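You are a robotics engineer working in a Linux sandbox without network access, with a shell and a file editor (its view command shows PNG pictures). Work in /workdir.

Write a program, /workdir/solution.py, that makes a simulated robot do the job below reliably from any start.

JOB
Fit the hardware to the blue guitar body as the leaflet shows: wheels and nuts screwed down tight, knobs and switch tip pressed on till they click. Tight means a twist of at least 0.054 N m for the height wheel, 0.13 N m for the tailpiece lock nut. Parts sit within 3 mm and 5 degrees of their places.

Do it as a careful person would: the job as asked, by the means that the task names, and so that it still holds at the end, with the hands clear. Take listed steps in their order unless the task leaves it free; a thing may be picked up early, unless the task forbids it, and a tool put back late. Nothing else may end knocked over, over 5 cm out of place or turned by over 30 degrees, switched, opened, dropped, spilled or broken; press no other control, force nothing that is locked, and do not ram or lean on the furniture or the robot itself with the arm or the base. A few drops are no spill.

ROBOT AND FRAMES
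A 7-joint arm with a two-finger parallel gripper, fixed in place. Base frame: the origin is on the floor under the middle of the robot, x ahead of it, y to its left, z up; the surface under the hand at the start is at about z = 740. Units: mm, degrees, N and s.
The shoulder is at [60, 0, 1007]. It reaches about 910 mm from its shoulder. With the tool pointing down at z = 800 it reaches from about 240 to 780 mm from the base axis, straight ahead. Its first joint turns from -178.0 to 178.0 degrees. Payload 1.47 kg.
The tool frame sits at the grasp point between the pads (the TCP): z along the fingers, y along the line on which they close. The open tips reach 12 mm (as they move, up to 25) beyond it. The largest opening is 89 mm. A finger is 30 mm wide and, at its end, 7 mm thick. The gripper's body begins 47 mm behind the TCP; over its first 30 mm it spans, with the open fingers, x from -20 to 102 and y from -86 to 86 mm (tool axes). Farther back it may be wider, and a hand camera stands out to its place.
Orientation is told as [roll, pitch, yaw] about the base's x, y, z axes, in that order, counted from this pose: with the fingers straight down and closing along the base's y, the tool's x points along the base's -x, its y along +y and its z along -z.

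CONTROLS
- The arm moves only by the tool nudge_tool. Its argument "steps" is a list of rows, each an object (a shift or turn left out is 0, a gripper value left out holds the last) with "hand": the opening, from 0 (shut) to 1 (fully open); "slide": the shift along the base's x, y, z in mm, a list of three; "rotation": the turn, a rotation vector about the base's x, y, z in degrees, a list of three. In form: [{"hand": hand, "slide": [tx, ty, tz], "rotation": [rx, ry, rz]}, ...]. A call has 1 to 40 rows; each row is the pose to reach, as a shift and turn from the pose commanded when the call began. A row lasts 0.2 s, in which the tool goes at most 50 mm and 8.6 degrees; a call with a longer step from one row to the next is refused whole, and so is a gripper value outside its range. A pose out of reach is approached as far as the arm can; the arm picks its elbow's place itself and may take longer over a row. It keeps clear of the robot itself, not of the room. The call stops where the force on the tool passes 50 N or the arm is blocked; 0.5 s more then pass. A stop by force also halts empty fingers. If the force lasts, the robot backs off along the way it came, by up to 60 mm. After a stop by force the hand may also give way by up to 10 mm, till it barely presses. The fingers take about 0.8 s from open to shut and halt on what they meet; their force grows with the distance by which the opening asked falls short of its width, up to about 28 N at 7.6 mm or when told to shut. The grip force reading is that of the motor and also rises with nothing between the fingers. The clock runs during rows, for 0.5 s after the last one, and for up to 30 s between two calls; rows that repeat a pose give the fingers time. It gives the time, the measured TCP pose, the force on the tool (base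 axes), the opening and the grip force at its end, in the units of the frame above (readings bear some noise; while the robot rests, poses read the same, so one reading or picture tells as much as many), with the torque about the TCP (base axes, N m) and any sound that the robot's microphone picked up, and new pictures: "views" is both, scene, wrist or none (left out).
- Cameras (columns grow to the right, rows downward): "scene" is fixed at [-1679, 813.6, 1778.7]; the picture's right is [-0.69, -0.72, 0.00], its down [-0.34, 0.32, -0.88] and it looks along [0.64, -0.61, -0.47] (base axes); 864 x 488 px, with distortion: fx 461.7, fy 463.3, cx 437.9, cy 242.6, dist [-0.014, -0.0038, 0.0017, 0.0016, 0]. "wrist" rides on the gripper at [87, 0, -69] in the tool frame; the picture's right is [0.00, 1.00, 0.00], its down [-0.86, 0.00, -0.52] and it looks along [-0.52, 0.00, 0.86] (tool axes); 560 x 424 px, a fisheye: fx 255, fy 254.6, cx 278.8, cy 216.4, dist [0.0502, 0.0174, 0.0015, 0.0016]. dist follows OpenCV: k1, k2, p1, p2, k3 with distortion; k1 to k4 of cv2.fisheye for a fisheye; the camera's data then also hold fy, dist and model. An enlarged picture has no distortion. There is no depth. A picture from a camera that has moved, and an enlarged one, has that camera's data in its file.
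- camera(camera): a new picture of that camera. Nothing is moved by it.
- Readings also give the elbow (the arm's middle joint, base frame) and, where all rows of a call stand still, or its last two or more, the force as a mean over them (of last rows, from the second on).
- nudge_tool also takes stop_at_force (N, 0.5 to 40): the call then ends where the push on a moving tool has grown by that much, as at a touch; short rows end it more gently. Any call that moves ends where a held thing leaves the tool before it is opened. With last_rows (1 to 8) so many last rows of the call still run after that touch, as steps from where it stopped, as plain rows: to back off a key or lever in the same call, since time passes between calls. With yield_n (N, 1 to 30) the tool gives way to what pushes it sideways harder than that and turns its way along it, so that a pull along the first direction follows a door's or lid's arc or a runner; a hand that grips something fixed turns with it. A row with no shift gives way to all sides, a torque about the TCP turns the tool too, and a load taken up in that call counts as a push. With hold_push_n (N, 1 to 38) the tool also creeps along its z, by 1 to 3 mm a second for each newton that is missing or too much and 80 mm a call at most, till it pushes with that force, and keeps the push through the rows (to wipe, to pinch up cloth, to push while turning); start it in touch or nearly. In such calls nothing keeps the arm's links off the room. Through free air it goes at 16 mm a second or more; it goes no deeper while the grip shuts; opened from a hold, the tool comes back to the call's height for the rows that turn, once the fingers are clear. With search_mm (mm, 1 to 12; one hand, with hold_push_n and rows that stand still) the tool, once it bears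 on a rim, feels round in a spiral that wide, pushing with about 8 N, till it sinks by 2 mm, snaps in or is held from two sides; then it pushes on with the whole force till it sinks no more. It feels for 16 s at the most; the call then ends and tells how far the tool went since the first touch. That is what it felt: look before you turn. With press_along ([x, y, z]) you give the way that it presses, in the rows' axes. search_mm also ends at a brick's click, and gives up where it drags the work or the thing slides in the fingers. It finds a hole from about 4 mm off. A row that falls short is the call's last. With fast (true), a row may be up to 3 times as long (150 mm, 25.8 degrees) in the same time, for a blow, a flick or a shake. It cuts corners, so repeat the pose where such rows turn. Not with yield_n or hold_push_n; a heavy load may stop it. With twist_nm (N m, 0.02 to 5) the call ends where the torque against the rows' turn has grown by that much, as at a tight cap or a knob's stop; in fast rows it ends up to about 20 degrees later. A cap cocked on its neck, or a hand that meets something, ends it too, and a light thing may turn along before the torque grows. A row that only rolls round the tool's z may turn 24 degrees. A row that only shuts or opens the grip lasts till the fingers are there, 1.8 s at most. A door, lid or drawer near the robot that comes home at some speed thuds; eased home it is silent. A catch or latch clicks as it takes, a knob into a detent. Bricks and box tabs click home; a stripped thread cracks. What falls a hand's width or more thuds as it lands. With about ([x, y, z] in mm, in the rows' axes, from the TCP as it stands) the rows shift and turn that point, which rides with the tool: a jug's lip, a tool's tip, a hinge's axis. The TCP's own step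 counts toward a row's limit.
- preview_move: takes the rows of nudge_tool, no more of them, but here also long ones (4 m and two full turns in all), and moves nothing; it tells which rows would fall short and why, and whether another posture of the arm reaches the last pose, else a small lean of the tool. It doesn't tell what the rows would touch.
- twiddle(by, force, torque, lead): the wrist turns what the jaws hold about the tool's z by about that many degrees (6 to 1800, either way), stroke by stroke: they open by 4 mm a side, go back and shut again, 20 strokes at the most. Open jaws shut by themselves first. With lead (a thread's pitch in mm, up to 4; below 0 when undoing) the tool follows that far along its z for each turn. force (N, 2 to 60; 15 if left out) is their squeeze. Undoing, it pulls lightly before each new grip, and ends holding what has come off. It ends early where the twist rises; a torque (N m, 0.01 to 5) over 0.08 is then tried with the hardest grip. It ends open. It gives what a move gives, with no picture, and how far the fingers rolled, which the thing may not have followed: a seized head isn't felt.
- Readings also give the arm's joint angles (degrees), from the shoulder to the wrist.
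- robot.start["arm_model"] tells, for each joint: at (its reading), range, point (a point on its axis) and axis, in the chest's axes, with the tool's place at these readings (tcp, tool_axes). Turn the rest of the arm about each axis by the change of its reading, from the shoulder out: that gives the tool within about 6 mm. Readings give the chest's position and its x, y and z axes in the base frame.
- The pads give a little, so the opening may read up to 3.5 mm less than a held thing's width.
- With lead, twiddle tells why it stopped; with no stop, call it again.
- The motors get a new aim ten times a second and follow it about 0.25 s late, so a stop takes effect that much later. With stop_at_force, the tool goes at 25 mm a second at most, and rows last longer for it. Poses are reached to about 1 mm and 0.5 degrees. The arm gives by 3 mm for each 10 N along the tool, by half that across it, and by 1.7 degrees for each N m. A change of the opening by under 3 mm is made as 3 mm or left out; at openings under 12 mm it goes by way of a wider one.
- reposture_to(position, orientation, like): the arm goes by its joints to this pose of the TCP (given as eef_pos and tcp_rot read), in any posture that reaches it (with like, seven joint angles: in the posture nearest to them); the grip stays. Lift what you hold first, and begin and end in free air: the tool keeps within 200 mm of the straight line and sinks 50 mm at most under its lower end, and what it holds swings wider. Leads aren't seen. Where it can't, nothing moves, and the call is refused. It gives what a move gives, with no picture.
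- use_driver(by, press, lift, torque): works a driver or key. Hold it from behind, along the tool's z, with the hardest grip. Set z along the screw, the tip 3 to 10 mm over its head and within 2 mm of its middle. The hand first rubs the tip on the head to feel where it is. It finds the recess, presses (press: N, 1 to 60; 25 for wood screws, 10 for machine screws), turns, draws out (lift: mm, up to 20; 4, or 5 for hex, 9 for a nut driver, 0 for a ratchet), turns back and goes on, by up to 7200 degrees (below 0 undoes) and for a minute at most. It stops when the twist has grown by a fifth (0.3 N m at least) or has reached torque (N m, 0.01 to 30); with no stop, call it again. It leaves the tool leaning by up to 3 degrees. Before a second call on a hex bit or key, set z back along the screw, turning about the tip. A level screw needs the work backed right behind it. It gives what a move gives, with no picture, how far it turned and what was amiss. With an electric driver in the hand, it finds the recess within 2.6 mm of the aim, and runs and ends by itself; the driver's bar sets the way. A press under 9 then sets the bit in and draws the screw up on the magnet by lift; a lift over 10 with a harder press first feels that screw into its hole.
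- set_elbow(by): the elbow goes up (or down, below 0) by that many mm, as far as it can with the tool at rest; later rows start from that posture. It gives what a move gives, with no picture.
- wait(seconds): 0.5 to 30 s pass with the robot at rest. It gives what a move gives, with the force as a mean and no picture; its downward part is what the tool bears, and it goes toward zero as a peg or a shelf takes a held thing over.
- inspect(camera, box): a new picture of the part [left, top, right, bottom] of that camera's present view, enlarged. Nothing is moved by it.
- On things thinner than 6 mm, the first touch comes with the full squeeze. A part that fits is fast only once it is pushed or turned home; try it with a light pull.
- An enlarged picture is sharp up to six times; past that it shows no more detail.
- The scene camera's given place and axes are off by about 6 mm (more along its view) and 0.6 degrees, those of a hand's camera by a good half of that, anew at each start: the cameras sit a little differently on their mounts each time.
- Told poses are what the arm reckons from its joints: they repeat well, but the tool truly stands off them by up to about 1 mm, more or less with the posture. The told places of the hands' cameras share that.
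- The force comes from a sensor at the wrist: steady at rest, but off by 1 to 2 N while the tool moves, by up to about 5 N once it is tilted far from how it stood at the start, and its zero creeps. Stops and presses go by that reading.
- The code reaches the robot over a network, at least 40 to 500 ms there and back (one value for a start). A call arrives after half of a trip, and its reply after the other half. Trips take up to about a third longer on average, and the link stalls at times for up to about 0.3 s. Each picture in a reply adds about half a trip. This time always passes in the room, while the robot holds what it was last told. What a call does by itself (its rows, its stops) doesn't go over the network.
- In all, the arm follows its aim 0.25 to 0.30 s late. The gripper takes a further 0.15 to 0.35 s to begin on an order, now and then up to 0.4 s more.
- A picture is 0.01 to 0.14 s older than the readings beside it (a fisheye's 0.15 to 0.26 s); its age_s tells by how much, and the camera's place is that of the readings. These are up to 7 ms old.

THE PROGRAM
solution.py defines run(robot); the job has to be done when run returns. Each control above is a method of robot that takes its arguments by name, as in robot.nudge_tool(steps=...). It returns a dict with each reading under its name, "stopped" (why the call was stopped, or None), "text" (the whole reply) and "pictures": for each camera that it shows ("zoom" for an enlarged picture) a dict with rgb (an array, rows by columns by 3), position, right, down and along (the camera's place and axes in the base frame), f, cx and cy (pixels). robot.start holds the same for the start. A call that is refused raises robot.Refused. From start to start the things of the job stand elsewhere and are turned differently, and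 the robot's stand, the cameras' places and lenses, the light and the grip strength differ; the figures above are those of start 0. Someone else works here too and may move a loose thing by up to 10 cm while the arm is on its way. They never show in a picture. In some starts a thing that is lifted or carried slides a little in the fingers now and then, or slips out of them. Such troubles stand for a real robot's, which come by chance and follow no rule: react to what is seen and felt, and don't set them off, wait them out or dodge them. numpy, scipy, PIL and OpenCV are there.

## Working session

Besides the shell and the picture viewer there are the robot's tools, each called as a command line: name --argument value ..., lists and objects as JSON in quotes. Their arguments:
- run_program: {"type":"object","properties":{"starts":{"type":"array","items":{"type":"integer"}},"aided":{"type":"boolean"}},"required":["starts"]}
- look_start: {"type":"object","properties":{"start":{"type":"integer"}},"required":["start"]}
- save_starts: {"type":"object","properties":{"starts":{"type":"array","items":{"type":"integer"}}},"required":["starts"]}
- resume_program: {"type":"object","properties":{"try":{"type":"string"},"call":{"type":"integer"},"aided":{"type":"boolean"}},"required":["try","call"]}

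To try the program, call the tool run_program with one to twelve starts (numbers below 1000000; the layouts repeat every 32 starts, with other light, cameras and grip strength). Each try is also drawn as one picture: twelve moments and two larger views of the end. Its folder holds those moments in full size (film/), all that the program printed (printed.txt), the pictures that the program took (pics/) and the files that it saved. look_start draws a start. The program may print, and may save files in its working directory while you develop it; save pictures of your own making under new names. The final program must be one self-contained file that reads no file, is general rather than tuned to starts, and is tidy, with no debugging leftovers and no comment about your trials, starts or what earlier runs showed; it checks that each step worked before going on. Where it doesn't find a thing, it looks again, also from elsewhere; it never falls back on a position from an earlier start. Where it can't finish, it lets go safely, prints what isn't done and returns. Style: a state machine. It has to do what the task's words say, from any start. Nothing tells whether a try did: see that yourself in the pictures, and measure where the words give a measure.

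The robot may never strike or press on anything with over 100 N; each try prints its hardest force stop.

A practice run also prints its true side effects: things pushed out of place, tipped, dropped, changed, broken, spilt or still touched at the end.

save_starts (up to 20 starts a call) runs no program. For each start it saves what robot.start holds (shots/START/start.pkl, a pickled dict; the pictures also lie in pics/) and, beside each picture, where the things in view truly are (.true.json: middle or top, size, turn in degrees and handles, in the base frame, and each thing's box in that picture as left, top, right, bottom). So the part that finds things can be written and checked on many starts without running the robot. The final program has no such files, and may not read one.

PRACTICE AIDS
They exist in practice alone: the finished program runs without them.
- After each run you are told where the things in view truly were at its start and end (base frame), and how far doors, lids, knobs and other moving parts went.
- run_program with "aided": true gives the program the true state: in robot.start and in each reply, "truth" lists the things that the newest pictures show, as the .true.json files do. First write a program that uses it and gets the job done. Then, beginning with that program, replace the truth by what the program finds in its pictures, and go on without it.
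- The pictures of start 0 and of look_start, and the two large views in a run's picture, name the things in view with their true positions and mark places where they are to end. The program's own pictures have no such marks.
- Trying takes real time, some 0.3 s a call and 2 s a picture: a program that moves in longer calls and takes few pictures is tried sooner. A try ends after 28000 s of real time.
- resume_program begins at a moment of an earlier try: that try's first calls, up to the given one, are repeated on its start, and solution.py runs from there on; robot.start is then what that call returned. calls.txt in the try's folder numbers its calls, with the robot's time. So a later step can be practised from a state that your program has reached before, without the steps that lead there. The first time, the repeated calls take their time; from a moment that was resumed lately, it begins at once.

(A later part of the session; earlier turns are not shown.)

```bash
cd /workdir; ls; cat mk.sh; wc src/*.py; cat src/k_plan.py
```

```text
base.py
cal1.py
cal2.py
cal3.py
cal4.py
cal5.py
cal6.py
dev.py
devck.py
devrun.py
devs.py
devv.py
e1.py
e2.py
e3.py
ed.py
layouts.json
lg
lg2
mech.py
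mk.sh
mount12.npy
p_close.py
p_collect.py
p_full.py
p_m0.py
p_m1.py
p_res.py
p_survey.py
pics
pr
py
runs
shots
solution.py
src
src_ctx6
src_ctx7
src_ctx8
src_ctx9
st.py
start0
t_blob.py
t_cal.py
t_chk.py
t_hand.py
t_list.py
t_mc.py
t_model.py
t_ov.py
t_over.py
t_plan.py
t_rec.py
t_show.py
t_why.py
t_x.py
t_zone.py
t_zone2.py
x1.npy
x3.pkl
x_odd.py
x_ring.py
x_tight.py
x_wheel.py
#!/bin/bash
# usage: mk.sh [dev program]  -> solution.py   (no argument: the final program, '# DEV' lines stripped)
cd /workdir
python3 - "$@" <<'P'
import glob,sys,ast
dev=sys.argv[1:]
files=sorted(glob.glob('src/[a-y]_*.py'))+(['devrun.py']+dev if dev else ['src/z_run.py'])
text='\n\n\n'.join(open(f).read().strip('\n') for f in files)+'\n'
if not dev: text=''.join(l for l in text.splitlines(True) if not l.rstrip().endswith('# DEV'))
ast.parse(text); open('solution.py','w').write(text)
P
    93    248   2237 src/a_geom.py
    96    580   4595 src/b_shape.py
   189   1314   9964 src/c_vision.py
   160   1235   8648 src/d_parts.py
   230   1419  11577 src/e_arm.py
   150    785   6915 src/f_world.py
    88    555   4664 src/g_eyes.py
    74    532   4285 src/h_body.py
   169   1240   9646 src/i_find.py
   189   1187  10217 src/j_scout.py
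   291   2341  17315 src/k_plan.py
   521   2915  27103 src/m_fit.py
     2      3     40 src/z_run.py
  2252  14354 117206 total
# ---------------------------------------------------------------- choosing grasps and places

STANDOFF = 32.0
TWIST = 50.0
SHOVE, TOPPLE = 30.0, 22.0
WIDEST = FULL_OPENING - 2.5

# Where a part's waist may lie on the pads, from the middle of the finger tips.
OFFSETS = np.array([(x, 0, -depth) for x in (-17, -14, -13, -11.5, -9, -5, 0, 5, 9, 11.5, 13, 14, 17)
                    for depth in (-6, -2, 0.5, 1.4, 2, 3, 4, 5, 6.5, 8, 11, 14)] + [(-15.1, 0, -2.1), (15.1, 0, -2.1)])
CORNERS = np.array([(x * side, 0, -depth) for side in (1, -1) for x, depth in ((13.0, 4.0), (13.4, 3.6), (13.8, 3.2))])


class Grasp(NamedTuple):
    """The tool's pose, the opening on the way in, the part's width, its pose in the shut jaws, and a pose to let it go in.

    direct: the part can go straight to its place.
    """
    tool: Pose
    opening: float
    width: float
    held: Pose
    refuge: Pose
    direct: bool = True


class Push(NamedTuple):
    """The tool's pose, its shift from there, and the opening."""
    tool: Pose
    shift: np.ndarray
    opening: float


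def way_in(axes):
    """The steepest way down between the jaws."""
    return unit(axes[:, 1] * axes[2, 1] - Z)


def pinches(part):
    """Ways to close the jaws on a part: their line, the part's line that comes to lie on it, the width, and a cost."""
    kind, pose = part.kind, part.pose
    if kind.round:
        across = unit(np.cross(Z, pose.axis) + 1e-6 * X)
        lines = [(turn(pose.axis, a) @ across, 2 * kind.half[0], 0) for a in range(0, 360, 15)]
        lines += [(pose.axis * way, kind.height, 25) for way in (1, -1)]
    else:
        lines = [(line * way, width, 0.1 * width + 25 * (width > 80))
                 for line, width in zip(pose.R.T, [*2 * kind.half, kind.height]) for way in (1, -1)]
    ways = [(line, line, width, cost + 45 * abs(line[2])) for line, width, cost in lines if abs(line[2]) < 0.6 and width < WIDEST]
    for _, line, width, cost in list(ways):
        if width < 20 and (not kind.round or abs(line[2]) < 0.1 and abs(pose.axis[2]) < 0.3):
            skewed = [turn(Z, skew) @ unit(line * [1, 1, 0]) for skew in (0, 20, -20, 40, -40)]
            ways += [(jaws, line, width, 0.3 * cost + 12 + 1.2 * angle(jaws, line)) for jaws in skewed if angle(jaws, line) > 3]
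    return ways


def ways_down(kind, axes, width):
    """For a part with the given axes in the tool: the directions in the tool that could point down to set it down.

    Each comes with its cost, which is least if the part then falls the way it is wanted, and with how far
    the hand reaches below the part if that is held at the middle of the finger tips.
    """
    boxes = hand_boxes(width + 6) - Z * tip_reach(width)
    foot = -axes[:, 2]
    leans = [0] if kind is SWITCH_TIP else np.unique(np.minimum(np.arange(0, 61, 6), angle(Z, foot)))
    downs = [turn(np.cross(Z, foot) + 1e-6 * Y, lean) @ Z for lean in leans]
    downs += [] if kind.round else [turn(axes[:, 1], roll) @ foot for roll in range(-90, 91, 10)]
    downs = np.array([down for down in downs if down[2] > 0.49 and abs(down[1]) < 0.35])
    leans = np.degrees(np.arccos(downs[:, 2].clip(0, 1)))
    lowest = np.maximum(downs[:, None] * boxes[:, 0], downs[:, None] * boxes[:, 1]).sum(2)
    lowest[:, 10:] += 10
    overhang = lowest.max(1) + 0.8 - ((kind.hull - Z * kind.waist) @ axes.T @ downs.T).max(0)
    x, y, z = (downs @ axes).T
    tilt = np.degrees(np.arctan2(np.hypot(x, y) if kind.round else np.abs(x), -z))
    tipping = math.degrees(math.atan2(kind.half[0], kind.middle[2])) - (0 if kind.round else 5)
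    on_side = 100 + 0.8 * np.abs(tilt - 85) + 250 * (tilt > 168 - tipping)
    cost = on_side if kind is SWITCH_TIP else np.where(tilt < tipping - (12 if kind.round else 3), tilt ** 2 / 60, on_side)
    cost += 0.2 * leans + (0 if kind.round else 80 * y ** 2 + 200 * (np.abs(y) > 0.3))
    return downs, cost, overhang


def grip_cost(kind, axes, offsets):
    """For a part with the given axes in the tool: holding it near an edge of the pads, or far from its waist, is less sure."""
    flat = not kind.round or abs(axes[1, 2]) > 0.9
    extents = np.r_[np.minimum(0.6 * kind.half, 18) * flat, 0.33 * kind.height]
    steps = np.array(list(itertools.product(np.linspace(-1, 1, 5), repeat=3)))
    x, _, z = (offsets[:, None] + steps * extents @ axes.T).T
    bite = np.minimum(15 - np.abs(x), -z - PAD_SETBACK).max(0)
    overhang = np.maximum(np.abs(offsets[:, 0]) - 8, 0) + np.maximum(offsets[:, 2] + 5, 0)
    return np.where(bite > 1.5, 45 / np.maximum(bite - 0.8, 0.1), np.inf) + overhang + 0.1 * np.abs(offsets[:, 0])


def drop_cost(drop):
    return 2.5 * np.maximum(drop, 0) + 0.3 * np.maximum(drop, 0) ** 2


def cheapest_first(choices):
    """The choices without their leading cost, in its order."""
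    return [choice[1:] for choice in sorted(choices, key=lambda choice: choice[0])]


class Planner:
    """Chooses how to take a part, and how to hold it at its place or to set it down.

    shunned: grasp poses tried before; margin: 1 leaves room round the hand and at the joints' ends, 0 hardly any.
    """

    def __init__(self, arm, eyes, world, part, step, shunned, margin):
        self.arm, self.eyes, self.world, self.part, self.step, self.shunned = arm, eyes, world, part, step, shunned
        self.relief, self.margin = world.relief([part]), margin
        self.reachable = {}

    def arm_fits(self, tool):
        """Whether the joints allow a pose and the way up from it, with the forearm and the wrist clear."""
        spare = 15 if self.margin else 3
        if abs(self.arm.roll_of(tool)) > self.arm.limits[6, 1] - spare or plan_distance(tool.p, self.arm.shoulder) < 200:
            return False
        key = (*np.rint(tool.p / 12), *tool.R.round(2).ravel())
        if key not in self.reachable:
            joints = self.arm.posture(tool, spare)
            self.reachable[key] = joints is not None and self.arm.posture(tool.shifted(Z * 70), spare / 2) is not None
            if self.reachable[key]:
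                points = self.arm.chain(joints)[1]
                self.reachable[key] = self.relief.clearance(np.vstack([np.linspace(points[3], points[5], 6), points[6:]]), 60) > 62
        return self.reachable[key]

    def room_for(self, tool, opening, least=0.5):
        """Whether the hand is clear at a pose and on its way there, and the arm allows it."""
        backs = np.linspace(0, STANDOFF, 5 if abs(tool.R[2, 1]) > 0.05 else 1)
        way = (tool.shifted(-way_in(tool.R) * back) for back in backs)
        return all(hand_clearance(self.relief, pose, opening, self.margin) > least for pose in way) and self.arm_fits(tool)

    def grasp(self, part, axes, line, width, offset):
        """The grasp with the part's waist at an offset from the middle of the finger tips, if there is room for it."""
        waist, least = part.pose @ (Z * part.kind.waist), 0.0 if part.kind in LOW_KINDS else 0.5
        tool = Pose(waist - axes @ (offset + self.eyes.grip_offset + Z * tip_reach(width)), axes)
        pinched = part.pose.turned(swing(line, axes[:, 1]), waist)
        if hand_clearance(self.relief, tool, width, self.margin) < least:
            return None
        if angle(line, axes[:, 1]) > 3 and self.relief.clearance(pinched @ part.kind.edges.point, 2 * self.margin - 2) < -4:
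            return None
        x, y, _ = (tool.local(part.pose @ part.kind.edges.point) - self.eyes.grip_offset).T
        needed = 2 * np.abs(y[np.abs(x) < 24]).max(initial=width / 2)
        for opening in (min(needed + spare, FULL_OPENING) for spare in (9, 5)):
            if needed < WIDEST and self.room_for(tool, opening, least):
                return Grasp(tool, opening, width, tool.inverse() @ pinched, tool)
        return None

    def approaches(self, part, pitches):
        """Tool axes for each way of taking a part, with the part's line and width and a cost."""
        for jaws, line, width, cost in pinches(part):
            for pitch in pitches:
                fingers = turn(jaws, pitch) @ unit(jaws * jaws[2] - Z)
                axes = np.column_stack([np.cross(jaws, fingers), jaws, fingers])
                probe = Pose(part.centre - 20 * fingers, axes)
                if np.linalg.norm(probe.p - 247 * fingers - self.arm.shoulder) < 735:
                    failed = sum(np.linalg.norm(turn_vector(axes @ R.T)) < 25 for R in (tool.R for tool in self.shunned))
                    yield axes, line, width, cost + 0.3 * abs(pitch) + 0.06 * abs(self.arm.roll_of(probe)) + 40 * failed

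    def direct_grasp(self, part=None):
        """A grasp with which the part can go straight to its place, or None. The switch tip is taken lying, at a slant."""
        part = part or self.part
        kind, choices = part.kind, []
        for axes, line, width, cost in self.approaches(part, (0, 55, -55, 60, -60, 50, -50)):
            lean = angle(axes[:, 2], -part.pose.axis)
            if angle(line, axes[:, 1]) > 0.5 or width > FULL_OPENING - 9:
                continue
            if lean < 0.5 and part.pose.axis[2] > 0.999:
                choices += [(cost + 30 * up + 9 * abs(x), axes, line, width, np.array([x, 0, kind.tips + up - kind.waist]))
                            for up in (0, 0.7, 1.5, 2.9) for x in (0, 5, -5, 9, -9)]
            elif lean < 42 and kind is SWITCH_TIP and abs(line[2]) < 0.1:
                choices += [(cost + abs(lean - 35) + 10 * offset[2], axes, line, width, offset) for offset in CORNERS]
        for choice in cheapest_first(choices):
            grasp = self.grasp(part, *choice)
            if grasp and self.hold_at(grasp):
                return grasp
        return None

    def hold_at(self, grasp):
        """The part's pose in the body's frame when caught at its place, turned so that the hand has room; or None."""
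        step, choices = self.step, []
        for yaw in range(0, 360, 15 if step.kind.round else 180):
            place = Pose((*step.at, step.caught), turn(Z, yaw))
            tool = self.world.body @ place @ grasp.held.inverse()
            choices.append((abs(self.arm.roll_of(tool)) + 0.3 * np.linalg.norm(turn_vector(tool.R @ grasp.tool.R.T)), place, tool))
        for place, tool in cheapest_first(choices):
            sweep = (0, -TWIST / 2, TWIST / 2) if step.kind.round else (0,)
            if all(self.room_for(tool.turned(turn(Z, a), self.world.body @ place.p), grasp.width + 1, -0.5) for a in sweep):
                return place
        return None

    def staging_grasp(self):
        """A grasp with which the part can be set down nearer to upright and within easy reach, or None."""
        part, choices, stageable = self.part, [], {}
        floor = self.relief.at(ball(part.centre, 25)).min()
        for axes, line, width, cost in self.approaches(part, range(-60, 61, 10)):
            held = axes.T @ swing(line, axes[:, 1]) @ part.pose.R
            downs, down_cost, overhang = ways_down(part.kind, held, width)
            costs = (down_cost[:, None] + drop_cost(overhang[:, None] - downs @ OFFSETS.T)).min(0) + grip_cost(part.kind, held, OFFSETS)
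            lowest = (part.pose @ (Z * part.kind.waist))[2] - OFFSETS @ axes[2] - np.abs(axes[2, :2]) @ (16, width / 2 + 2)
            choices += [(cost + costs[i], axes, line, width, OFFSETS[i]) for i in np.flatnonzero((costs < np.inf) & (lowest > floor))]
        for choice in cheapest_first(choices):
            grasp = stageable.get(choice[0].tobytes(), True) and self.grasp(part, *choice)
            refuge = grasp and self.staging_pose(grasp)
            if refuge:
                return grasp._replace(refuge=refuge, direct=False)
            if grasp:
                stageable[choice[0].tobytes()] = False
        return None

    def staging_pose(self, grasp):
        """The tool's pose in which to let the held part go over a free place of the board, or None."""
        kind = self.part.kind
        waist = grasp.held @ (Z * kind.waist)
        downs, cost, overhang = ways_down(kind, grasp.held.R, grasp.width)
        drop = overhang - downs @ (waist - Z * tip_reach(grasp.width))
        for i in np.argsort(cost + drop_cost(drop))[:2]:
            height = self.world.board.p[2] + max(drop[i], 0) + ((grasp.held @ kind.hull - waist) @ downs[i]).max()
            for spot in self.free_spots:
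                tools = [Pose(np.array([*spot[:2], height]) - R @ waist, R)
                         for R in (turn(Z, yaw) @ swing(downs[i], -Z) for yaw in range(0, 360, 20))]
                for tool in sorted(tools, key=lambda tool: abs(self.arm.roll_of(tool))):
                    if self.room_for(tool, grasp.width + 6) and (kind is not SWITCH_TIP or self.takes_tip(tool @ grasp.held)):
                        return tool
        return None

    def takes_tip(self, pose):
        """Whether the switch tip could be taken to its place if it lay about so."""
        lying = Pose([*pose.p[:2], self.world.board.p[2] + TIP_LYING_HEIGHT], swing(pose.axis, pose.axis * [1, 1, 0]) @ pose.R)
        return all(self.direct_grasp(Part(SWITCH_TIP, lying.turned(turn(Z, a), lying.p))) for a in (0, -15, 15))

    def free_spots(self):
        """A few roomy places on the board within easy reach, the best first."""
        board, relief = self.world.board, self.relief
        u, v = np.arange(-450, 451, 5.0), np.arange(-175, 176, 5.0)
        points = board @ level(np.dstack(np.meshgrid(u, v)).reshape(-1, 2))
        free = (np.abs(relief.at(points, 3) - board.p[2]) < 0.5).reshape(len(v), len(u))
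        free[[0, -1]] = free[:, [0, -1]] = False
        cells = np.rint((board.local(self.world.clutter)[:, :2] - [u[0], v[0]]) / 5).astype(int)
        free[np.clip(cells[:, 1], 0, len(v) - 1), np.clip(cells[:, 0], 0, len(u) - 1)] = False
        room = 5 * cv2.distanceTransform(free.astype(np.uint8), cv2.DIST_L2, 5).ravel() - self.part.kind.radius
        reach = plan_distance(points, self.arm.shoulder)
        by_body = relief.at(points, 60) > self.world.body.p[2] - 1
        cost = 0.03 * plan_distance(points, self.part.centre) - np.minimum(room, 45) + 15 * by_body
        cost += 0.2 * np.maximum(np.abs(reach - 480) - 100, 0) + sum(10 * (plan_distance(points, tool.p) < 60) for tool in self.shunned)
        cost[(room < 3) | (reach < 290) | (reach > 680)] = np.inf
        spots = []
        while len(spots) < 8 and np.isfinite(cost.min()):
            spots.append(points[cost.argmin()])
            cost[plan_distance(points, spots[-1]) < 60] = np.inf
        return spots

    def shove(self):
        """For a part that lies too near something: a push with one pad of the open hand against its end, or None."""
        part, choices = self.part, []
        long_way = unit((part.pose.axis if part.kind.round else part.pose.R[:, 1]) * [1, 1, 0] + 1e-6 * X)
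        hull = part.pose @ part.kind.hull
        for along, side in ((long_way * end, side) for end in (1, -1) for side in (1, -1)):
            crowded = (self.relief.at(hull + turn(Z, 90 * side) @ along * 14, 2) - hull[:, 2].min()).clip(0).mean()
            for slant, aside, lean, roll in itertools.product((70, 45, 30, 20), (0, 6, 11), (0, 15, 30), (90, -90)):
                way = turn(Z, slant * side) @ along
                touch = hull[hull @ way < (hull @ way).min() + 0.1].mean(0)
                axes = turn(way, lean * np.sign(np.cross(Z, way) @ (touch - self.arm.shoulder))) @ hand_axes(bearing(way) + roll)
                pad = np.array([*touch[:2], hull[:, 2].min() + 2.5 + 16 * abs(axes[2, 0])]) - 3 * way + turn(Z, 90 * side) @ way * aside
                tool = Pose(pad + way * FULL_OPENING / 2 - axes[:, 2] * tip_reach(FULL_OPENING), axes)
                choices.append((100 * crowded - slant + aside + 2 * lean + 0.05 * abs(self.arm.roll_of(tool)), tool, way * SHOVE))
        return self.first_free(cheapest_first(choices)[:len(choices) // 2], FULL_OPENING)

    def topple(self):
        """For the tailpiece on its narrow side: a push with the fingers' sides against its top that lays it flat, or None."""
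        part, choices = self.part, []
        if part.kind is not TAILPIECE or max(abs(part.pose.axis[2]), abs(part.pose.R[2, 1])) > 0.2:
            return None
        hull = part.pose @ part.kind.hull
        for way, roll in itertools.product((unit(part.pose.axis * [1, 1, 0]) * side for side in (1, -1)), (0, 180)):
            landing = self.relief.at(np.vstack([hull + way * ahead for ahead in (10, 20, 30)]), 3)
            if np.abs(landing - self.world.board.p[2]).max() < 0.5:
                tips = np.array([*part.centre[:2], hull[:, 2].max() - 6.5]) - way * (part.kind.middle[2] + 21)
                tool = Pose(tips + Z * tip_reach(20), hand_axes(bearing(way) + roll))
                choices.append((abs(self.arm.roll_of(tool)), tool, (way + 0.3 * Z) * TOPPLE))
        return self.first_free(cheapest_first(choices), 20)

    def first_free(self, pushes, opening):
        """The first push for which the hand has room, or None."""
        everything = self.world.relief()
        for tool, shift in pushes:
            free = all(self.room_for(tool.shifted(shift * share), opening) for share in (0, 0.5, 1))
            if free and hand_clearance(everything, tool, opening) > 0.5:
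                return Push(tool, shift, opening)
        return None
```

```bash
cd /workdir; cat src/m_fit.py
```

```text
# ---------------------------------------------------------------- the job, as a state machine

ATTEMPTS = 16
HOVER_HEIGHT = 32.0
POKES = [(0, 0), (1.1, 0), (-1.1, 0), (0.5, 1), (-0.5, -1), (-0.5, 1), (0.5, -1), (2.2, 0), (-2.2, 0)]


class State(enum.Enum):
    FIND_BODY = enum.auto()
    TRUE_CAMERA = enum.auto()
    SURVEY = enum.auto()
    NEXT_STEP = enum.auto()
    LOCATE = enum.auto()
    SEARCH = enum.auto()
    PLAN = enum.auto()
    SHOVE = enum.auto()
    PICK = enum.auto()
    RESTAGE = enum.auto()
    HOVER = enum.auto()
    INSERT = enum.auto()
    SCREW = enum.auto()
    PRESS = enum.auto()
    CHECK = enum.auto()
    INSPECT = enum.auto()
    RECOVER = enum.auto()
    GIVE_UP = enum.auto()
    DONE = enum.auto()


class Fitter:
    """Each state has a method of its name, which does that state's work and gives the next state."""

    def __init__(self, robot):
        self.robot, self.arm = robot, Arm(robot)
        self.eyes = Eyes(robot, self.arm)
        self.scout = Scout(robot, self.arm, self.eyes)
        self.placed, self.attempts = {}, collections.Counter()
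        self.step = self.part = self.grasp = self.push = self.place = self.failed = self.last_seen = self.doubted = None
        self.shunned, self.misses, self.holding, self.clicks = [], [], False, 0
        self.unchecked = [step for step in STEPS if step.kind in (BRIDGE, PICKUP_RING, SWITCH_RING)]

    def run(self, state=State.FIND_BODY):
        while state is not State.DONE:
            log(self, state)  # DEV
            try:
                state = getattr(self, state.name.lower())()
            except (Trouble, self.robot.Refused) as trouble:
                print(f"Trouble in {state.name}: {trouble}")
                self.attempts[self.step] += 1
                self.failed = self.failed if state is State.RECOVER else state
                spent = self.attempts[self.step] > ATTEMPTS
                state = State.DONE if state is State.GIVE_UP else State.GIVE_UP if spent else State.RECOVER
        for step in STEPS:
            if step not in self.placed:
                print(f"Not done: the {step.kind.name} at {step.at} on the body")

    # ------------------------------------------------------------ helpers

    @property
    def world(self):
        return self.scout.world

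    def planner(self, margin=1):
        return Planner(self.arm, self.eyes, self.world, self.part, self.step, self.shunned, margin)

    def loose(self, kind):
        return [part for part in self.world.parts if part.kind is kind and not part.fitted]

    def jaws_full(self):
        """Whether the jaws are as wide as the part; a thin one may sit between the finger ends, just beyond the pads."""
        return self.grasp.width - (7 if self.part.kind is SWITCH_RING else 4) < self.arm.opening < self.grasp.width + 2.5

    def foot_height(self):
        """The height of the held part's foot over the body."""
        return self.world.body.local((self.arm.tool @ self.grasp.held).p)[2]

    def tool_for(self, height, aside=(0, 0), twist=0.0):
        """The tool's pose with the held part at a height over its place, shifted along the jaws' width and their line."""
        place = self.world.body @ Pose((*self.place.p[:2], height), turn(Z, twist) @ self.place.R)
        tool = place @ self.grasp.held.inverse()
        line = unit(tool.R[:, 1] * [1, 1, 0])
        return tool.shifted(aside[0] * np.cross(Z, line) + aside[1] * line)

    def carry(self, tool):
        """Takes the held part to a pose of the tool; from near the bench's edge it goes inward first."""
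        board, relief, load = self.world.board, self.world.relief([self.part]), self.grasp.held @ self.part.kind.hull
        room = board.local((self.arm.tool @ load).mean(0))[1] - BENCH_FRONT
        if room < 50:
            travel(self.arm, relief, self.arm.aim.shifted(board.R[:, 1] * (70 - room)), load=load)
        travel(self.arm, relief, tool, load=load)
        if not self.jaws_full():
            raise Trouble(f"the {self.part.kind.name} has left the jaws")

    def let_go(self, spare):
        """Opens the jaws by some millimetres and draws the hand back."""
        arm = self.arm
        self.part.pose, self.part.fresh, self.holding = arm.tool @ self.grasp.held, False, False
        arm.grip(min(self.grasp.width + spare, FULL_OPENING))
        self.draw_back()

    def draw_back(self):
        if self.arm.feel(-way_in(self.arm.tool.R) * STANDOFF, 12, 2.5):
            raise Trouble(f"the hand did not come away freely ({self.arm.stopped})")

    def descend(self, tool, force):
        """Goes straight to a pose, slowly at the end. Tells how far short of it a touch has left the tool."""
        arm, way = self.arm, way_in(tool.R)
        if (tool.p - arm.aim.p) @ way < 4 or not arm.feel(tool.p - 3 * way - arm.aim.p, force, 1.5):
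            arm.feel(tool.p - arm.aim.p, force, 0.5)
        return (tool.p - arm.tool.p) @ way

    def beneath(self):
        """The humbucker that the present part is to go round, if it is a pickup ring."""
        return next((part for step, part in self.placed.items() if self.step.kind is PICKUP_RING and step.at == self.step.at), None)

    # ------------------------------------------------------------ getting to know the bench

    def find_body(self):
        self.scout.find_body()
        return State.TRUE_CAMERA

    def true_camera(self):
        self.scout.true_camera()
        return State.SURVEY

    def survey(self):
        self.world.parts = self.world.parts_on_stands()
        for zones in (NEAR_ZONES, FAR_ZONES):
            if self.scout.search(zones, False, {step.kind for step in STEPS}):
                break
        return State.NEXT_STEP

    def next_step(self):
        todo = [step for step in STEPS if step not in self.placed]
        if not todo:
            return State.INSPECT
        self.step, self.part, self.shunned, self.misses = todo[0], None, [], []
        return State.LOCATE

    def locate(self):
        choices = self.loose(self.step.kind)
        if self.part not in choices:
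            self.part = max(choices, key=lambda part: part.pose.axis[2], default=None)
        if self.part is not None and not self.part.fresh:
            self.last_seen = self.part.centre
            self.part = self.scout.locate(self.part)
        return State.PLAN if self.part else State.SEARCH

    def search(self):
        """Looks for a missing part where it was last seen, then on its stand, then everywhere."""
        world, kind = self.world, self.step.kind
        if self.last_seen is not None:
            self.scout.search([tuple(world.board.local(self.last_seen)[:2])], True, [kind])
        self.scout.look_at_stands(kind)
        if world.missing([kind]):
            self.scout.search(NEAR_ZONES + FAR_ZONES, True, [kind])
        if not self.loose(kind):
            self.attempts[self.step] += ATTEMPTS // 3
            raise Trouble(f"no {kind.name} is to be seen")
        return State.LOCATE

    # ------------------------------------------------------------ taking a part

    def plan(self):
        """Chooses the first way to deal with the part that is open. A way that has been missed twice goes to the back."""
        self.attempts[self.step] += 1
        if self.attempts[self.step] > ATTEMPTS:
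            return State.GIVE_UP
        rest = self.rest_of_step()
        if rest:
            return rest
        roomy, tight = self.planner(), self.planner(0)
        ways = [roomy.direct_grasp, roomy.topple, roomy.staging_grasp, roomy.shove, tight.direct_grasp, tight.staging_grasp, tight.shove]
        for way in sorted(range(len(ways)), key=lambda way: self.misses.count(way) // 2):
            choice = ways[way]()
            if choice:
                self.misses.append(way)
                note("way", way)  # DEV
                self.grasp, self.push = (choice, None) if isinstance(choice, Grasp) else (None, choice)
                return State.PICK if self.grasp else State.SHOVE
        raise Trouble(f"there is no room to take the {self.part.kind.name}")

    def shove(self):
        """Pushes a part over, or away from what keeps the fingers from it."""
        tool, shift, opening = self.push
        travel(self.arm, self.world.relief(), tool.shifted(-way_in(tool.R) * STANDOFF), opening)
        if self.descend(tool, 3) < 2:
            self.arm.feel(shift, 5, 1.5)
            self.arm.feel(-unit(shift) * 2, 5)
            self.part.pose = self.part.pose.shifted(0.6 * (self.arm.tool.p - tool.p) * [1, 1, 0])
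        self.draw_back()
        self.part.fresh = False
        return State.LOCATE

    def pick(self):
        arm, part, grasp, kind = self.arm, self.part, self.grasp, self.part.kind
        self.shunned.append(grasp.tool)
        travel(arm, self.world.relief(), grasp.tool.shifted(-way_in(grasp.tool.R) * STANDOFF), grasp.opening)
        if self.has_moved(self.eyes.shoot(ball(part.centre, kind.radius + 10))):
            del self.shunned[-1], self.misses[-1]
            part.fresh = False
            return State.LOCATE
        to_ground = 2.5 * (hand_clearance(self.world.ground(), grasp.tool, grasp.opening, 0) < 1.2 and kind in LOW_KINDS)
        short = self.descend(grasp.tool.shifted(-Z * to_ground), 2.5)
        if short > 0.6 and not arm.stopped:
            arm.feel(way_in(grasp.tool.R) * short, 2.5)
        elif short > 1.8 + to_ground:
            raise Trouble(f"the fingers met something on their way to the {kind.name}")
        note("short", short, (grasp.tool.p - arm.tool.p) @ way_in(grasp.tool.R), end="")  # DEV
        note("ground", hand_clearance(self.world.ground(), arm.tool, arm.opening, 0), arm.stopped is not None) if to_ground else None  # DEV
        before = arm.tool  # DEV
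        arm.grip(0)
        held = arm.tool.inverse() @ grasp.tool @ grasp.held
        self.grasp = grasp._replace(held=held.shifted(Y * (grasp.held @ (Z * kind.waist) - held @ (Z * kind.waist))))
        note("gripped", arm.opening, "of", grasp.width, "F", arm.force, "lean", angle(grasp.tool.axis, -Z), "moved", arm.tool.p - before.p)  # DEV
        if not self.jaws_full():
            raise Trouble(f"the jaws shut to {arm.opening:.1f} mm, not to the width of the {kind.name}")
        self.holding, self.clicks = True, arm.clicks
        self.draw_back()
        self.misses = []
        return State.HOVER if grasp.direct else State.RESTAGE

    def has_moved(self, view):
        """Whether a view shows that the part is no longer where the grasp was planned for it."""
        part = self.part
        hidden = behind(self.world.relief([part], pins=False))
        seen, share = follow(part.kind.edges, part.pose, view, 6, (2, 2, 0.05, 0.05, 0.05, 2), hidden)
        length = match(part.kind, part.pose, [view], hidden)[1]
        note("before grasp", seen.p - part.pose.p, share, length)  # DEV
        confirmed = self.doubted is not None and np.linalg.norm(self.doubted - part.centre) < 1.5
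        self.doubted = part.centre
        return not confirmed and length > 2 * part.kind.radius and (share < 0.35 or np.linalg.norm(seen.p - part.pose.p) > 1.5)

    def restage(self):
        """Sets the held part down on a free place of the board, to take it again in a better way."""
        kind = self.part.kind
        tool = self.grasp.direct and self.planner().staging_pose(self.grasp) or self.grasp.refuge
        self.carry(tool.shifted(-way_in(tool.R) * STANDOFF))
        short = self.descend(tool.shifted(way_in(tool.R) * 0.7), 2.5)
        note("set down short", short, "lean", angle(tool.axis, -Z), "T", angle((tool @ self.grasp.held).axis, Z), self.world.board.local(tool.p))  # DEV
        self.let_go(9)
        pose = self.part.pose
        if pose.axis[2] > 0.6:
            pose = pose.turned(swing(pose.axis, Z), self.part.centre)
        self.part.pose = pose.shifted(Z * (self.world.board.p[2] - (pose @ kind.hull)[:, 2].min()))
        return State.LOCATE

    # ------------------------------------------------------------ fitting it

    def hover(self):
        """Holds the part over its place, and sees just where the two are. A slanting hand needs two views for that."""
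        kind = self.part.kind
        for afresh in (False, True):
            if afresh:
                self.scout.follow_body()
            self.place = self.planner().hold_at(self.grasp)
            if self.place is None:
                return State.RESTAGE
            spot = self.world.body @ (*self.step.at, 0)
            top = self.world.relief([self.part]).at(spot, 5) - spot[2]
            height, views = max(HOVER_HEIGHT, top + 8 + kind.half[0] * kind.round), []
            place = ball(spot + Z * top / 2, kind.radius + 12)
            if abs(self.grasp.held.axis[2]) < 0.95:
                self.carry(self.tool_for(height + 75))
                views.append(self.eyes.shoot(place))
            self.carry(self.tool_for(height))
            views.append(self.eyes.shoot(np.vstack([ball(self.arm.tool @ self.grasp.held @ kind.middle, kind.radius + 6), place])))
            if not self.sight_part(views[-1]) and self.attempts[self.step] < 4 and kind is not SWITCH_RING:
                return State.RESTAGE
            if self.sight_place(views) or afresh:
                return State.INSERT

    def sight_part(self, view):
        """Corrects the pose of the part in the jaws. Tells whether that is well known now.

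        To an upright hand's camera, a part that sits higher looks like one that sits farther away: each gets its share.
        """
        kind, held = self.part.kind, self.grasp.held
        expected, line = view.tool @ held, unit(view.tool.R[:, 1] * [1, 1, 0])
        axes, slanting = np.column_stack([np.cross(line, Z), line, Z]), abs(held.axis[2]) < 0.95
        slack = (*((0.05, 1.5, 1.5) if slanting else (1.5, 1.5, 0.05)), 0.3, 0.3, 0.01 if kind.round else 1)
        seen, share = follow(kind.edges, expected, view, 5, slack, behind(), axes)
        off = axes.T @ (seen.p - expected.p)
        dev_in_hand(self, view, expected, seen, share, axes)  # DEV
        if share < 0.35:
            return False
        shift = axes @ (off if slanting else (0.35 * off[0], off[1], 0.5 * off[0]))
        self.grasp = self.grasp._replace(held=view.tool.inverse() @ Pose(expected.p + shift, expected.R if kind.round else seen.R))
        return np.linalg.norm(off) < 2.8

    def sight_place(self, views):
        """Corrects the body's pose by what shows round the place. Tells whether that was about as expected."""
        world, under, kind = self.world, self.beneath(), self.part.kind
        frame = world.body @ Pose((*self.step.at, 0))
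        if under:
            edges = under.kind.edges.placed(frame.inverse() @ under.pose)
            hidden = behind(world.relief([self.part, under], pins=False))
        else:
            edges = EXACT_EDGES.placed(frame.inverse() @ world.body)
            edges = Edges(edges.rows[plan_distance(edges.point, np.zeros(3)) < kind.radius + 12])
            hidden = behind(world.relief([self.part], pins=False), Part(kind, views[-1].tool @ self.grasp.held))
        seen, share = follow(edges, frame, views[0], 4, (1, 1, 0.01, 0.01, 0.01, 0.2), hidden)
        if len(views) > 1:
            seen = fit_pose(edges, seen, views, (1.2, 0.8, 0.5, 0.5), (1, 1, 1, 0.01, 0.01, 0.01), hidden)
        note("place", views[0].tool.R.T @ (seen.p - frame.p), share, agreement(edges, seen, views, hidden)[1])  # DEV
        good = share > 0.4 and plan_distance(seen.p, frame.p) < 2.5
        if good:
            world.move_body(seen.shifted(Z * (frame.p - seen.p)) @ frame.inverse() @ world.body)
        if under:
            lying = world.body.inverse() @ under.pose
            self.place = Pose(lying.p, turn(Z, wrap(2 * bearing(lying.R[:, 0])) / 2) @ self.place.R)
        return good

    def poke(self, aside, height):
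        """Lowers the part from a height, twisting it if it is round and meets a rim. Tells how low its foot came."""
        arm, step = self.arm, self.step
        twist = TWIST if step.kind.round else 0
        if arm.aim.p[2] < self.tool_for(height).p[2]:
            arm.move(Pose([*arm.aim.p[:2], self.tool_for(height).p[2]], arm.aim.R), stride=3)
        start = self.tool_for(height, aside, -twist / 2)
        arm.move(Pose([*start.p[:2], arm.aim.p[2]], start.R))
        note("poke", aside, "off", (hand_axes(yaw_and_lean(arm.tool.R)[0]).T @ ((arm.tool @ self.grasp.held).p - self.world.body @ self.place.p))[:2], end="")  # DEV
        self.descend(self.tool_for(step.caught - 0.8, aside, -twist / 2), 3)
        note("touch", self.foot_height(), arm.force, end="")  # DEV
        for way in (1, -1):
            before = self.foot_height()
            if before < step.caught:
                break
            arm.feel(-Z * min(3, before - step.caught + 2), 8, 0.4, way * twist, (arm.tool @ self.grasp.held).p)
            note("push", self.foot_height(), arm.force, end="")  # DEV
            if self.foot_height() > before - 0.5:
                break
        note("")  # DEV
        return self.foot_height()

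    def insert(self):
        """Gets the part onto its pin or into its rim, and lowers it as far as the hand has room."""
        arm, step = self.arm, self.step
        heights, free_force = [], arm.force[2]
        for aside in POKES:
            heights.append(self.poke(aside, max(heights, default=step.clear) + 2))
            if heights[-1] < step.caught or not self.jaws_full():
                break
        else:
            if min(heights) > np.median(heights) - 1 or self.poke(POKES[np.argmin(heights)], max(heights) + 2) > min(heights) + 0.6:
                raise Trouble(f"the {step.kind.name} does not go onto its place")
        if not self.jaws_full():
            raise Trouble(f"the {step.kind.name} has left the jaws")
        relief, spare = self.world.relief([self.part]), 4.5
        drops = np.arange(0, self.foot_height() - step.home + 1, 0.5)
        clear = [hand_clearance(relief, arm.aim.shifted(-Z * drop), self.grasp.width + spare) > 0.3 for drop in drops]
        room = drops[np.logical_and.accumulate(clear)].max(initial=0)
        if room > 0.5:
            self.descend(arm.aim.shifted(-Z * room), float(np.clip(5 + free_force - arm.force[2], 2, 5)))
        note("lowered", self.foot_height(), "room", room, arm.force)  # DEV
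        if step.snug and self.foot_height() < step.snug - 2:
            raise Trouble(f"the {step.kind.name} has gone down beside its pin")
        self.part.fitted, axes = True, (arm.tool @ self.grasp.held).R
        if step.lead:
            self.holding = False
        else:
            self.let_go(spare)
        self.part.pose = Pose(self.world.body @ (*self.place.p[:2], step.snug or step.home), axes)
        return State.SCREW if step.lead else State.PRESS if step.clicks else State.CHECK

    def screw(self):
        """Turns the part down its thread, and pulls it till it holds against more than its torque."""
        arm, step, body, part, kind = self.arm, self.step, self.world.body, self.part, self.part.kind
        width, axes = 2 * kind.half[0], hand_axes(arm.azimuth(part.centre))
        height = max(body.local(part.pose.p)[2], step.home)

        def at(foot):
            return Pose(body @ (*step.at, foot + max(kind.tips, 1.3) + tip_reach(width)) - axes @ self.eyes.grip_offset, axes)

        arm.grip(width + 8)
        if np.linalg.norm(arm.tool.p - at(height).p) > 5:
            travel(arm, self.world.relief(), at(height + STANDOFF))
            if self.descend(at(height), 3) > 2:
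                raise Trouble(f"the fingers met something on their way to the {kind.name}")
        arm.move(at(height))
        for _ in range(7):
            turns = np.clip((height - step.home) / step.lead + 0.5, 1, 3)
            lead = np.clip((height - step.home) / turns, 0.02, step.lead)
            rolled = arm.twiddle(by=float(360 * turns), lead=float(lead), force=15, torque=step.torque + 0.03)
            note("twiddle", turns, height, arm.stopped, rolled, arm.joints[6])  # DEV
            if arm.opening < width:
                raise Trouble(f"the {kind.name} is not between the jaws")
            height = max(height - lead * rolled / 360, step.home)
            part.pose, at_end = body @ Pose((*step.at, height)), arm.stopped or height < step.home + 0.1
            arm.move(at(height))
            dev_yaw(self) if at_end else None  # DEV
            part.fast = bool(at_end) and arm.pull_tight() > step.torque + 0.015
            dev_yaw(self) if at_end else None  # DEV
            if part.fast:
                self.draw_back()
                return State.CHECK
        raise Trouble(f"the {kind.name} does not come tight")

    def press(self):
        """Presses the part home from above with the finger tips, harder each time till it clicks."""
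        arm, step, part, relief = self.arm, self.step, self.part, self.world.relief([self.part])
        foot = self.world.body.local(part.pose.p)[2]
        opening = 0 if step.kind is SWITCH_TIP else 6
        top = self.world.body @ (*step.at, foot + step.kind.height + tip_reach(opening))
        tools = [Pose(top - R @ self.eyes.grip_offset, R) for R in map(hand_axes, range(0, 360, 30))]
        tool = min(tools, key=lambda tool: abs(arm.roll_of(tool)) + 1000 * (hand_clearance(relief, tool, opening) < 5))
        travel(arm, self.world.relief(), tool.shifted(Z * 15), opening)
        is_there = self.descend(tool.shifted(Z * (step.home - foot - 4)), 2.5) > 2
        note("press touch", self.world.body.local(arm.tool.p)[2] - tip_reach(opening) - step.kind.height)  # DEV
        for force in (20, 29, 38) if is_there else ():
            arm.feel(-Z * (force / 3 + 8), force, 0.5)
            note("press", force, self.world.body.local(arm.tool.p)[2] - tip_reach(opening) - step.kind.height, arm.force, arm.clicks - self.clicks)  # DEV
            arm.move(tool.shifted(Z), stride=3)
            part.fast = arm.clicks > self.clicks
            if part.fast:
                part.pose = Pose(self.world.body @ (*step.at, step.home), part.pose.R)
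                break
        self.draw_back()
        return State.CHECK

    def rest_of_step(self):
        """The state that carries the step on if the part, as it has been seen, is on its place; or else None."""
        step, part, body = self.step, self.part, self.world.body
        off = body.local(part.pose.p) - (*step.at, step.home)
        askew = 0 if part.kind.round else abs(wrap(2 * bearing(body.R.T @ part.pose.R[:, 0])) / 2)
        caught = off[2] < (step.caught - step.home + 0.5 if step.snug else 2.2)
        note("seat", off, angle(part.pose.axis, Z), askew) if np.linalg.norm(off) < 30 else None  # DEV
        part.fitted = np.hypot(*off[:2]) < 2.4 and max(angle(part.pose.axis, Z), askew) < 4 and caught
        if not part.fitted:
            return None
        if step.snug and not (part.fast and off[2] < 2.2):
            return State.SCREW if step.lead else State.PRESS
        self.placed[step] = part
        return State.NEXT_STEP

    def check(self):
        """Looks whether the part sits at its place; if it does not seem to, the body may have moved.

        A part that has clicked or come tight counts as fitted unless it is seen to stand too high.
        """
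        world, part, kind = self.world, self.part, self.part.kind
        self.attempts[self.step] += 1
        if self.attempts[self.step] > ATTEMPTS:
            return State.GIVE_UP
        self.placed.pop(self.step, None)
        self.arm.grip(FULL_OPENING)
        for afresh in (False, True):
            if afresh:
                self.scout.follow_body()
            views = self.scout.views_round(part.centre, kind.radius + 13, [part])
            hidden, expected = behind(world.relief([part], pins=False)), part.pose
            fits = [fit_pose(kind.edges, expected.shifted(Z * up), views, (2, 2, 1.2, 1.2, 0.7, 0.5, 0.5), (2, 2, 2, 3, 3, 3), hidden)
                    for up in (0, 3, 6)]
            share, part.pose = max(((match(kind, fit, views, hidden)[0], fit) for fit in fits), key=lambda fit: fit[0])
            note("check", share, len(views), end="")  # DEV
            OVER.append((len(SHOTS) - 1, kind.name, part.pose.p, part.pose.R))  # DEV
            rest = share > 0.42 and self.rest_of_step()
            if rest:
                return rest
            part.pose, part.fitted = expected, True
        if part.fast:
            self.placed[self.step] = part
            return State.NEXT_STEP
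        print(f"The {kind.name} does not sit at its place")
        part.fitted = part.fresh = False
        return State.LOCATE

    def inspect(self):
        """At the end, checks once more each part that nothing holds down."""
        if not self.unchecked:
            return State.DONE
        self.step = self.unchecked.pop(0)
        self.part, self.shunned, self.misses = self.placed[self.step], [], []
        return State.CHECK

    # ------------------------------------------------------------ when something has gone wrong

    def free_hand(self):
        """Takes the hand away from whatever it is near. What does not come along freely is let go where it is."""
        arm, part = self.arm, self.part
        if self.holding and (self.failed is State.PICK or not self.jaws_full()):
            pose, self.holding = arm.tool @ self.grasp.held, False
            part.pose = pose.shifted(Z * (self.world.ground().at(pose.p) - (pose @ part.kind.hull)[:, 2].min()))
        if self.failed in (State.PICK, State.SCREW):
            arm.grip(self.grasp.opening if self.failed is State.PICK else 2 * part.kind.half[0] + 8)
        if self.world is None or hand_clearance(self.world.relief(), arm.tool, arm.opening, 8) < 0.7 * STANDOFF:
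            try:
                self.draw_back()
            except Trouble:
                if not self.holding:
                    raise
                self.let_go(6)
        arm.untangle()

    def recover(self):
        """Picks the work up again from what the hand holds once it is free."""
        part = self.part
        self.free_hand()
        if self.failed in (State.FIND_BODY, State.TRUE_CAMERA):
            return State.FIND_BODY
        if self.failed is State.SURVEY:
            return State.SURVEY
        if self.holding:
            part.fitted = False
            return State.HOVER if part.kind is SWITCH_RING else State.RESTAGE
        if part is not None:
            part.fresh = False
        return State.CHECK if part is not None and part.fitted else State.LOCATE

    def give_up(self):
        """Sets down what the hand holds, on a free place or else right below it, and takes the hand away."""
        arm = self.arm
        for _ in range(3):
            with contextlib.suppress(Trouble, self.robot.Refused):
                self.free_hand()
                if self.holding:
                    self.restage()
                break
        if self.holding and self.descend(Pose([*arm.aim.p[:2], self.world.bench], arm.aim.R), 3) > 2:
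            self.let_go(9)
        return State.DONE
```

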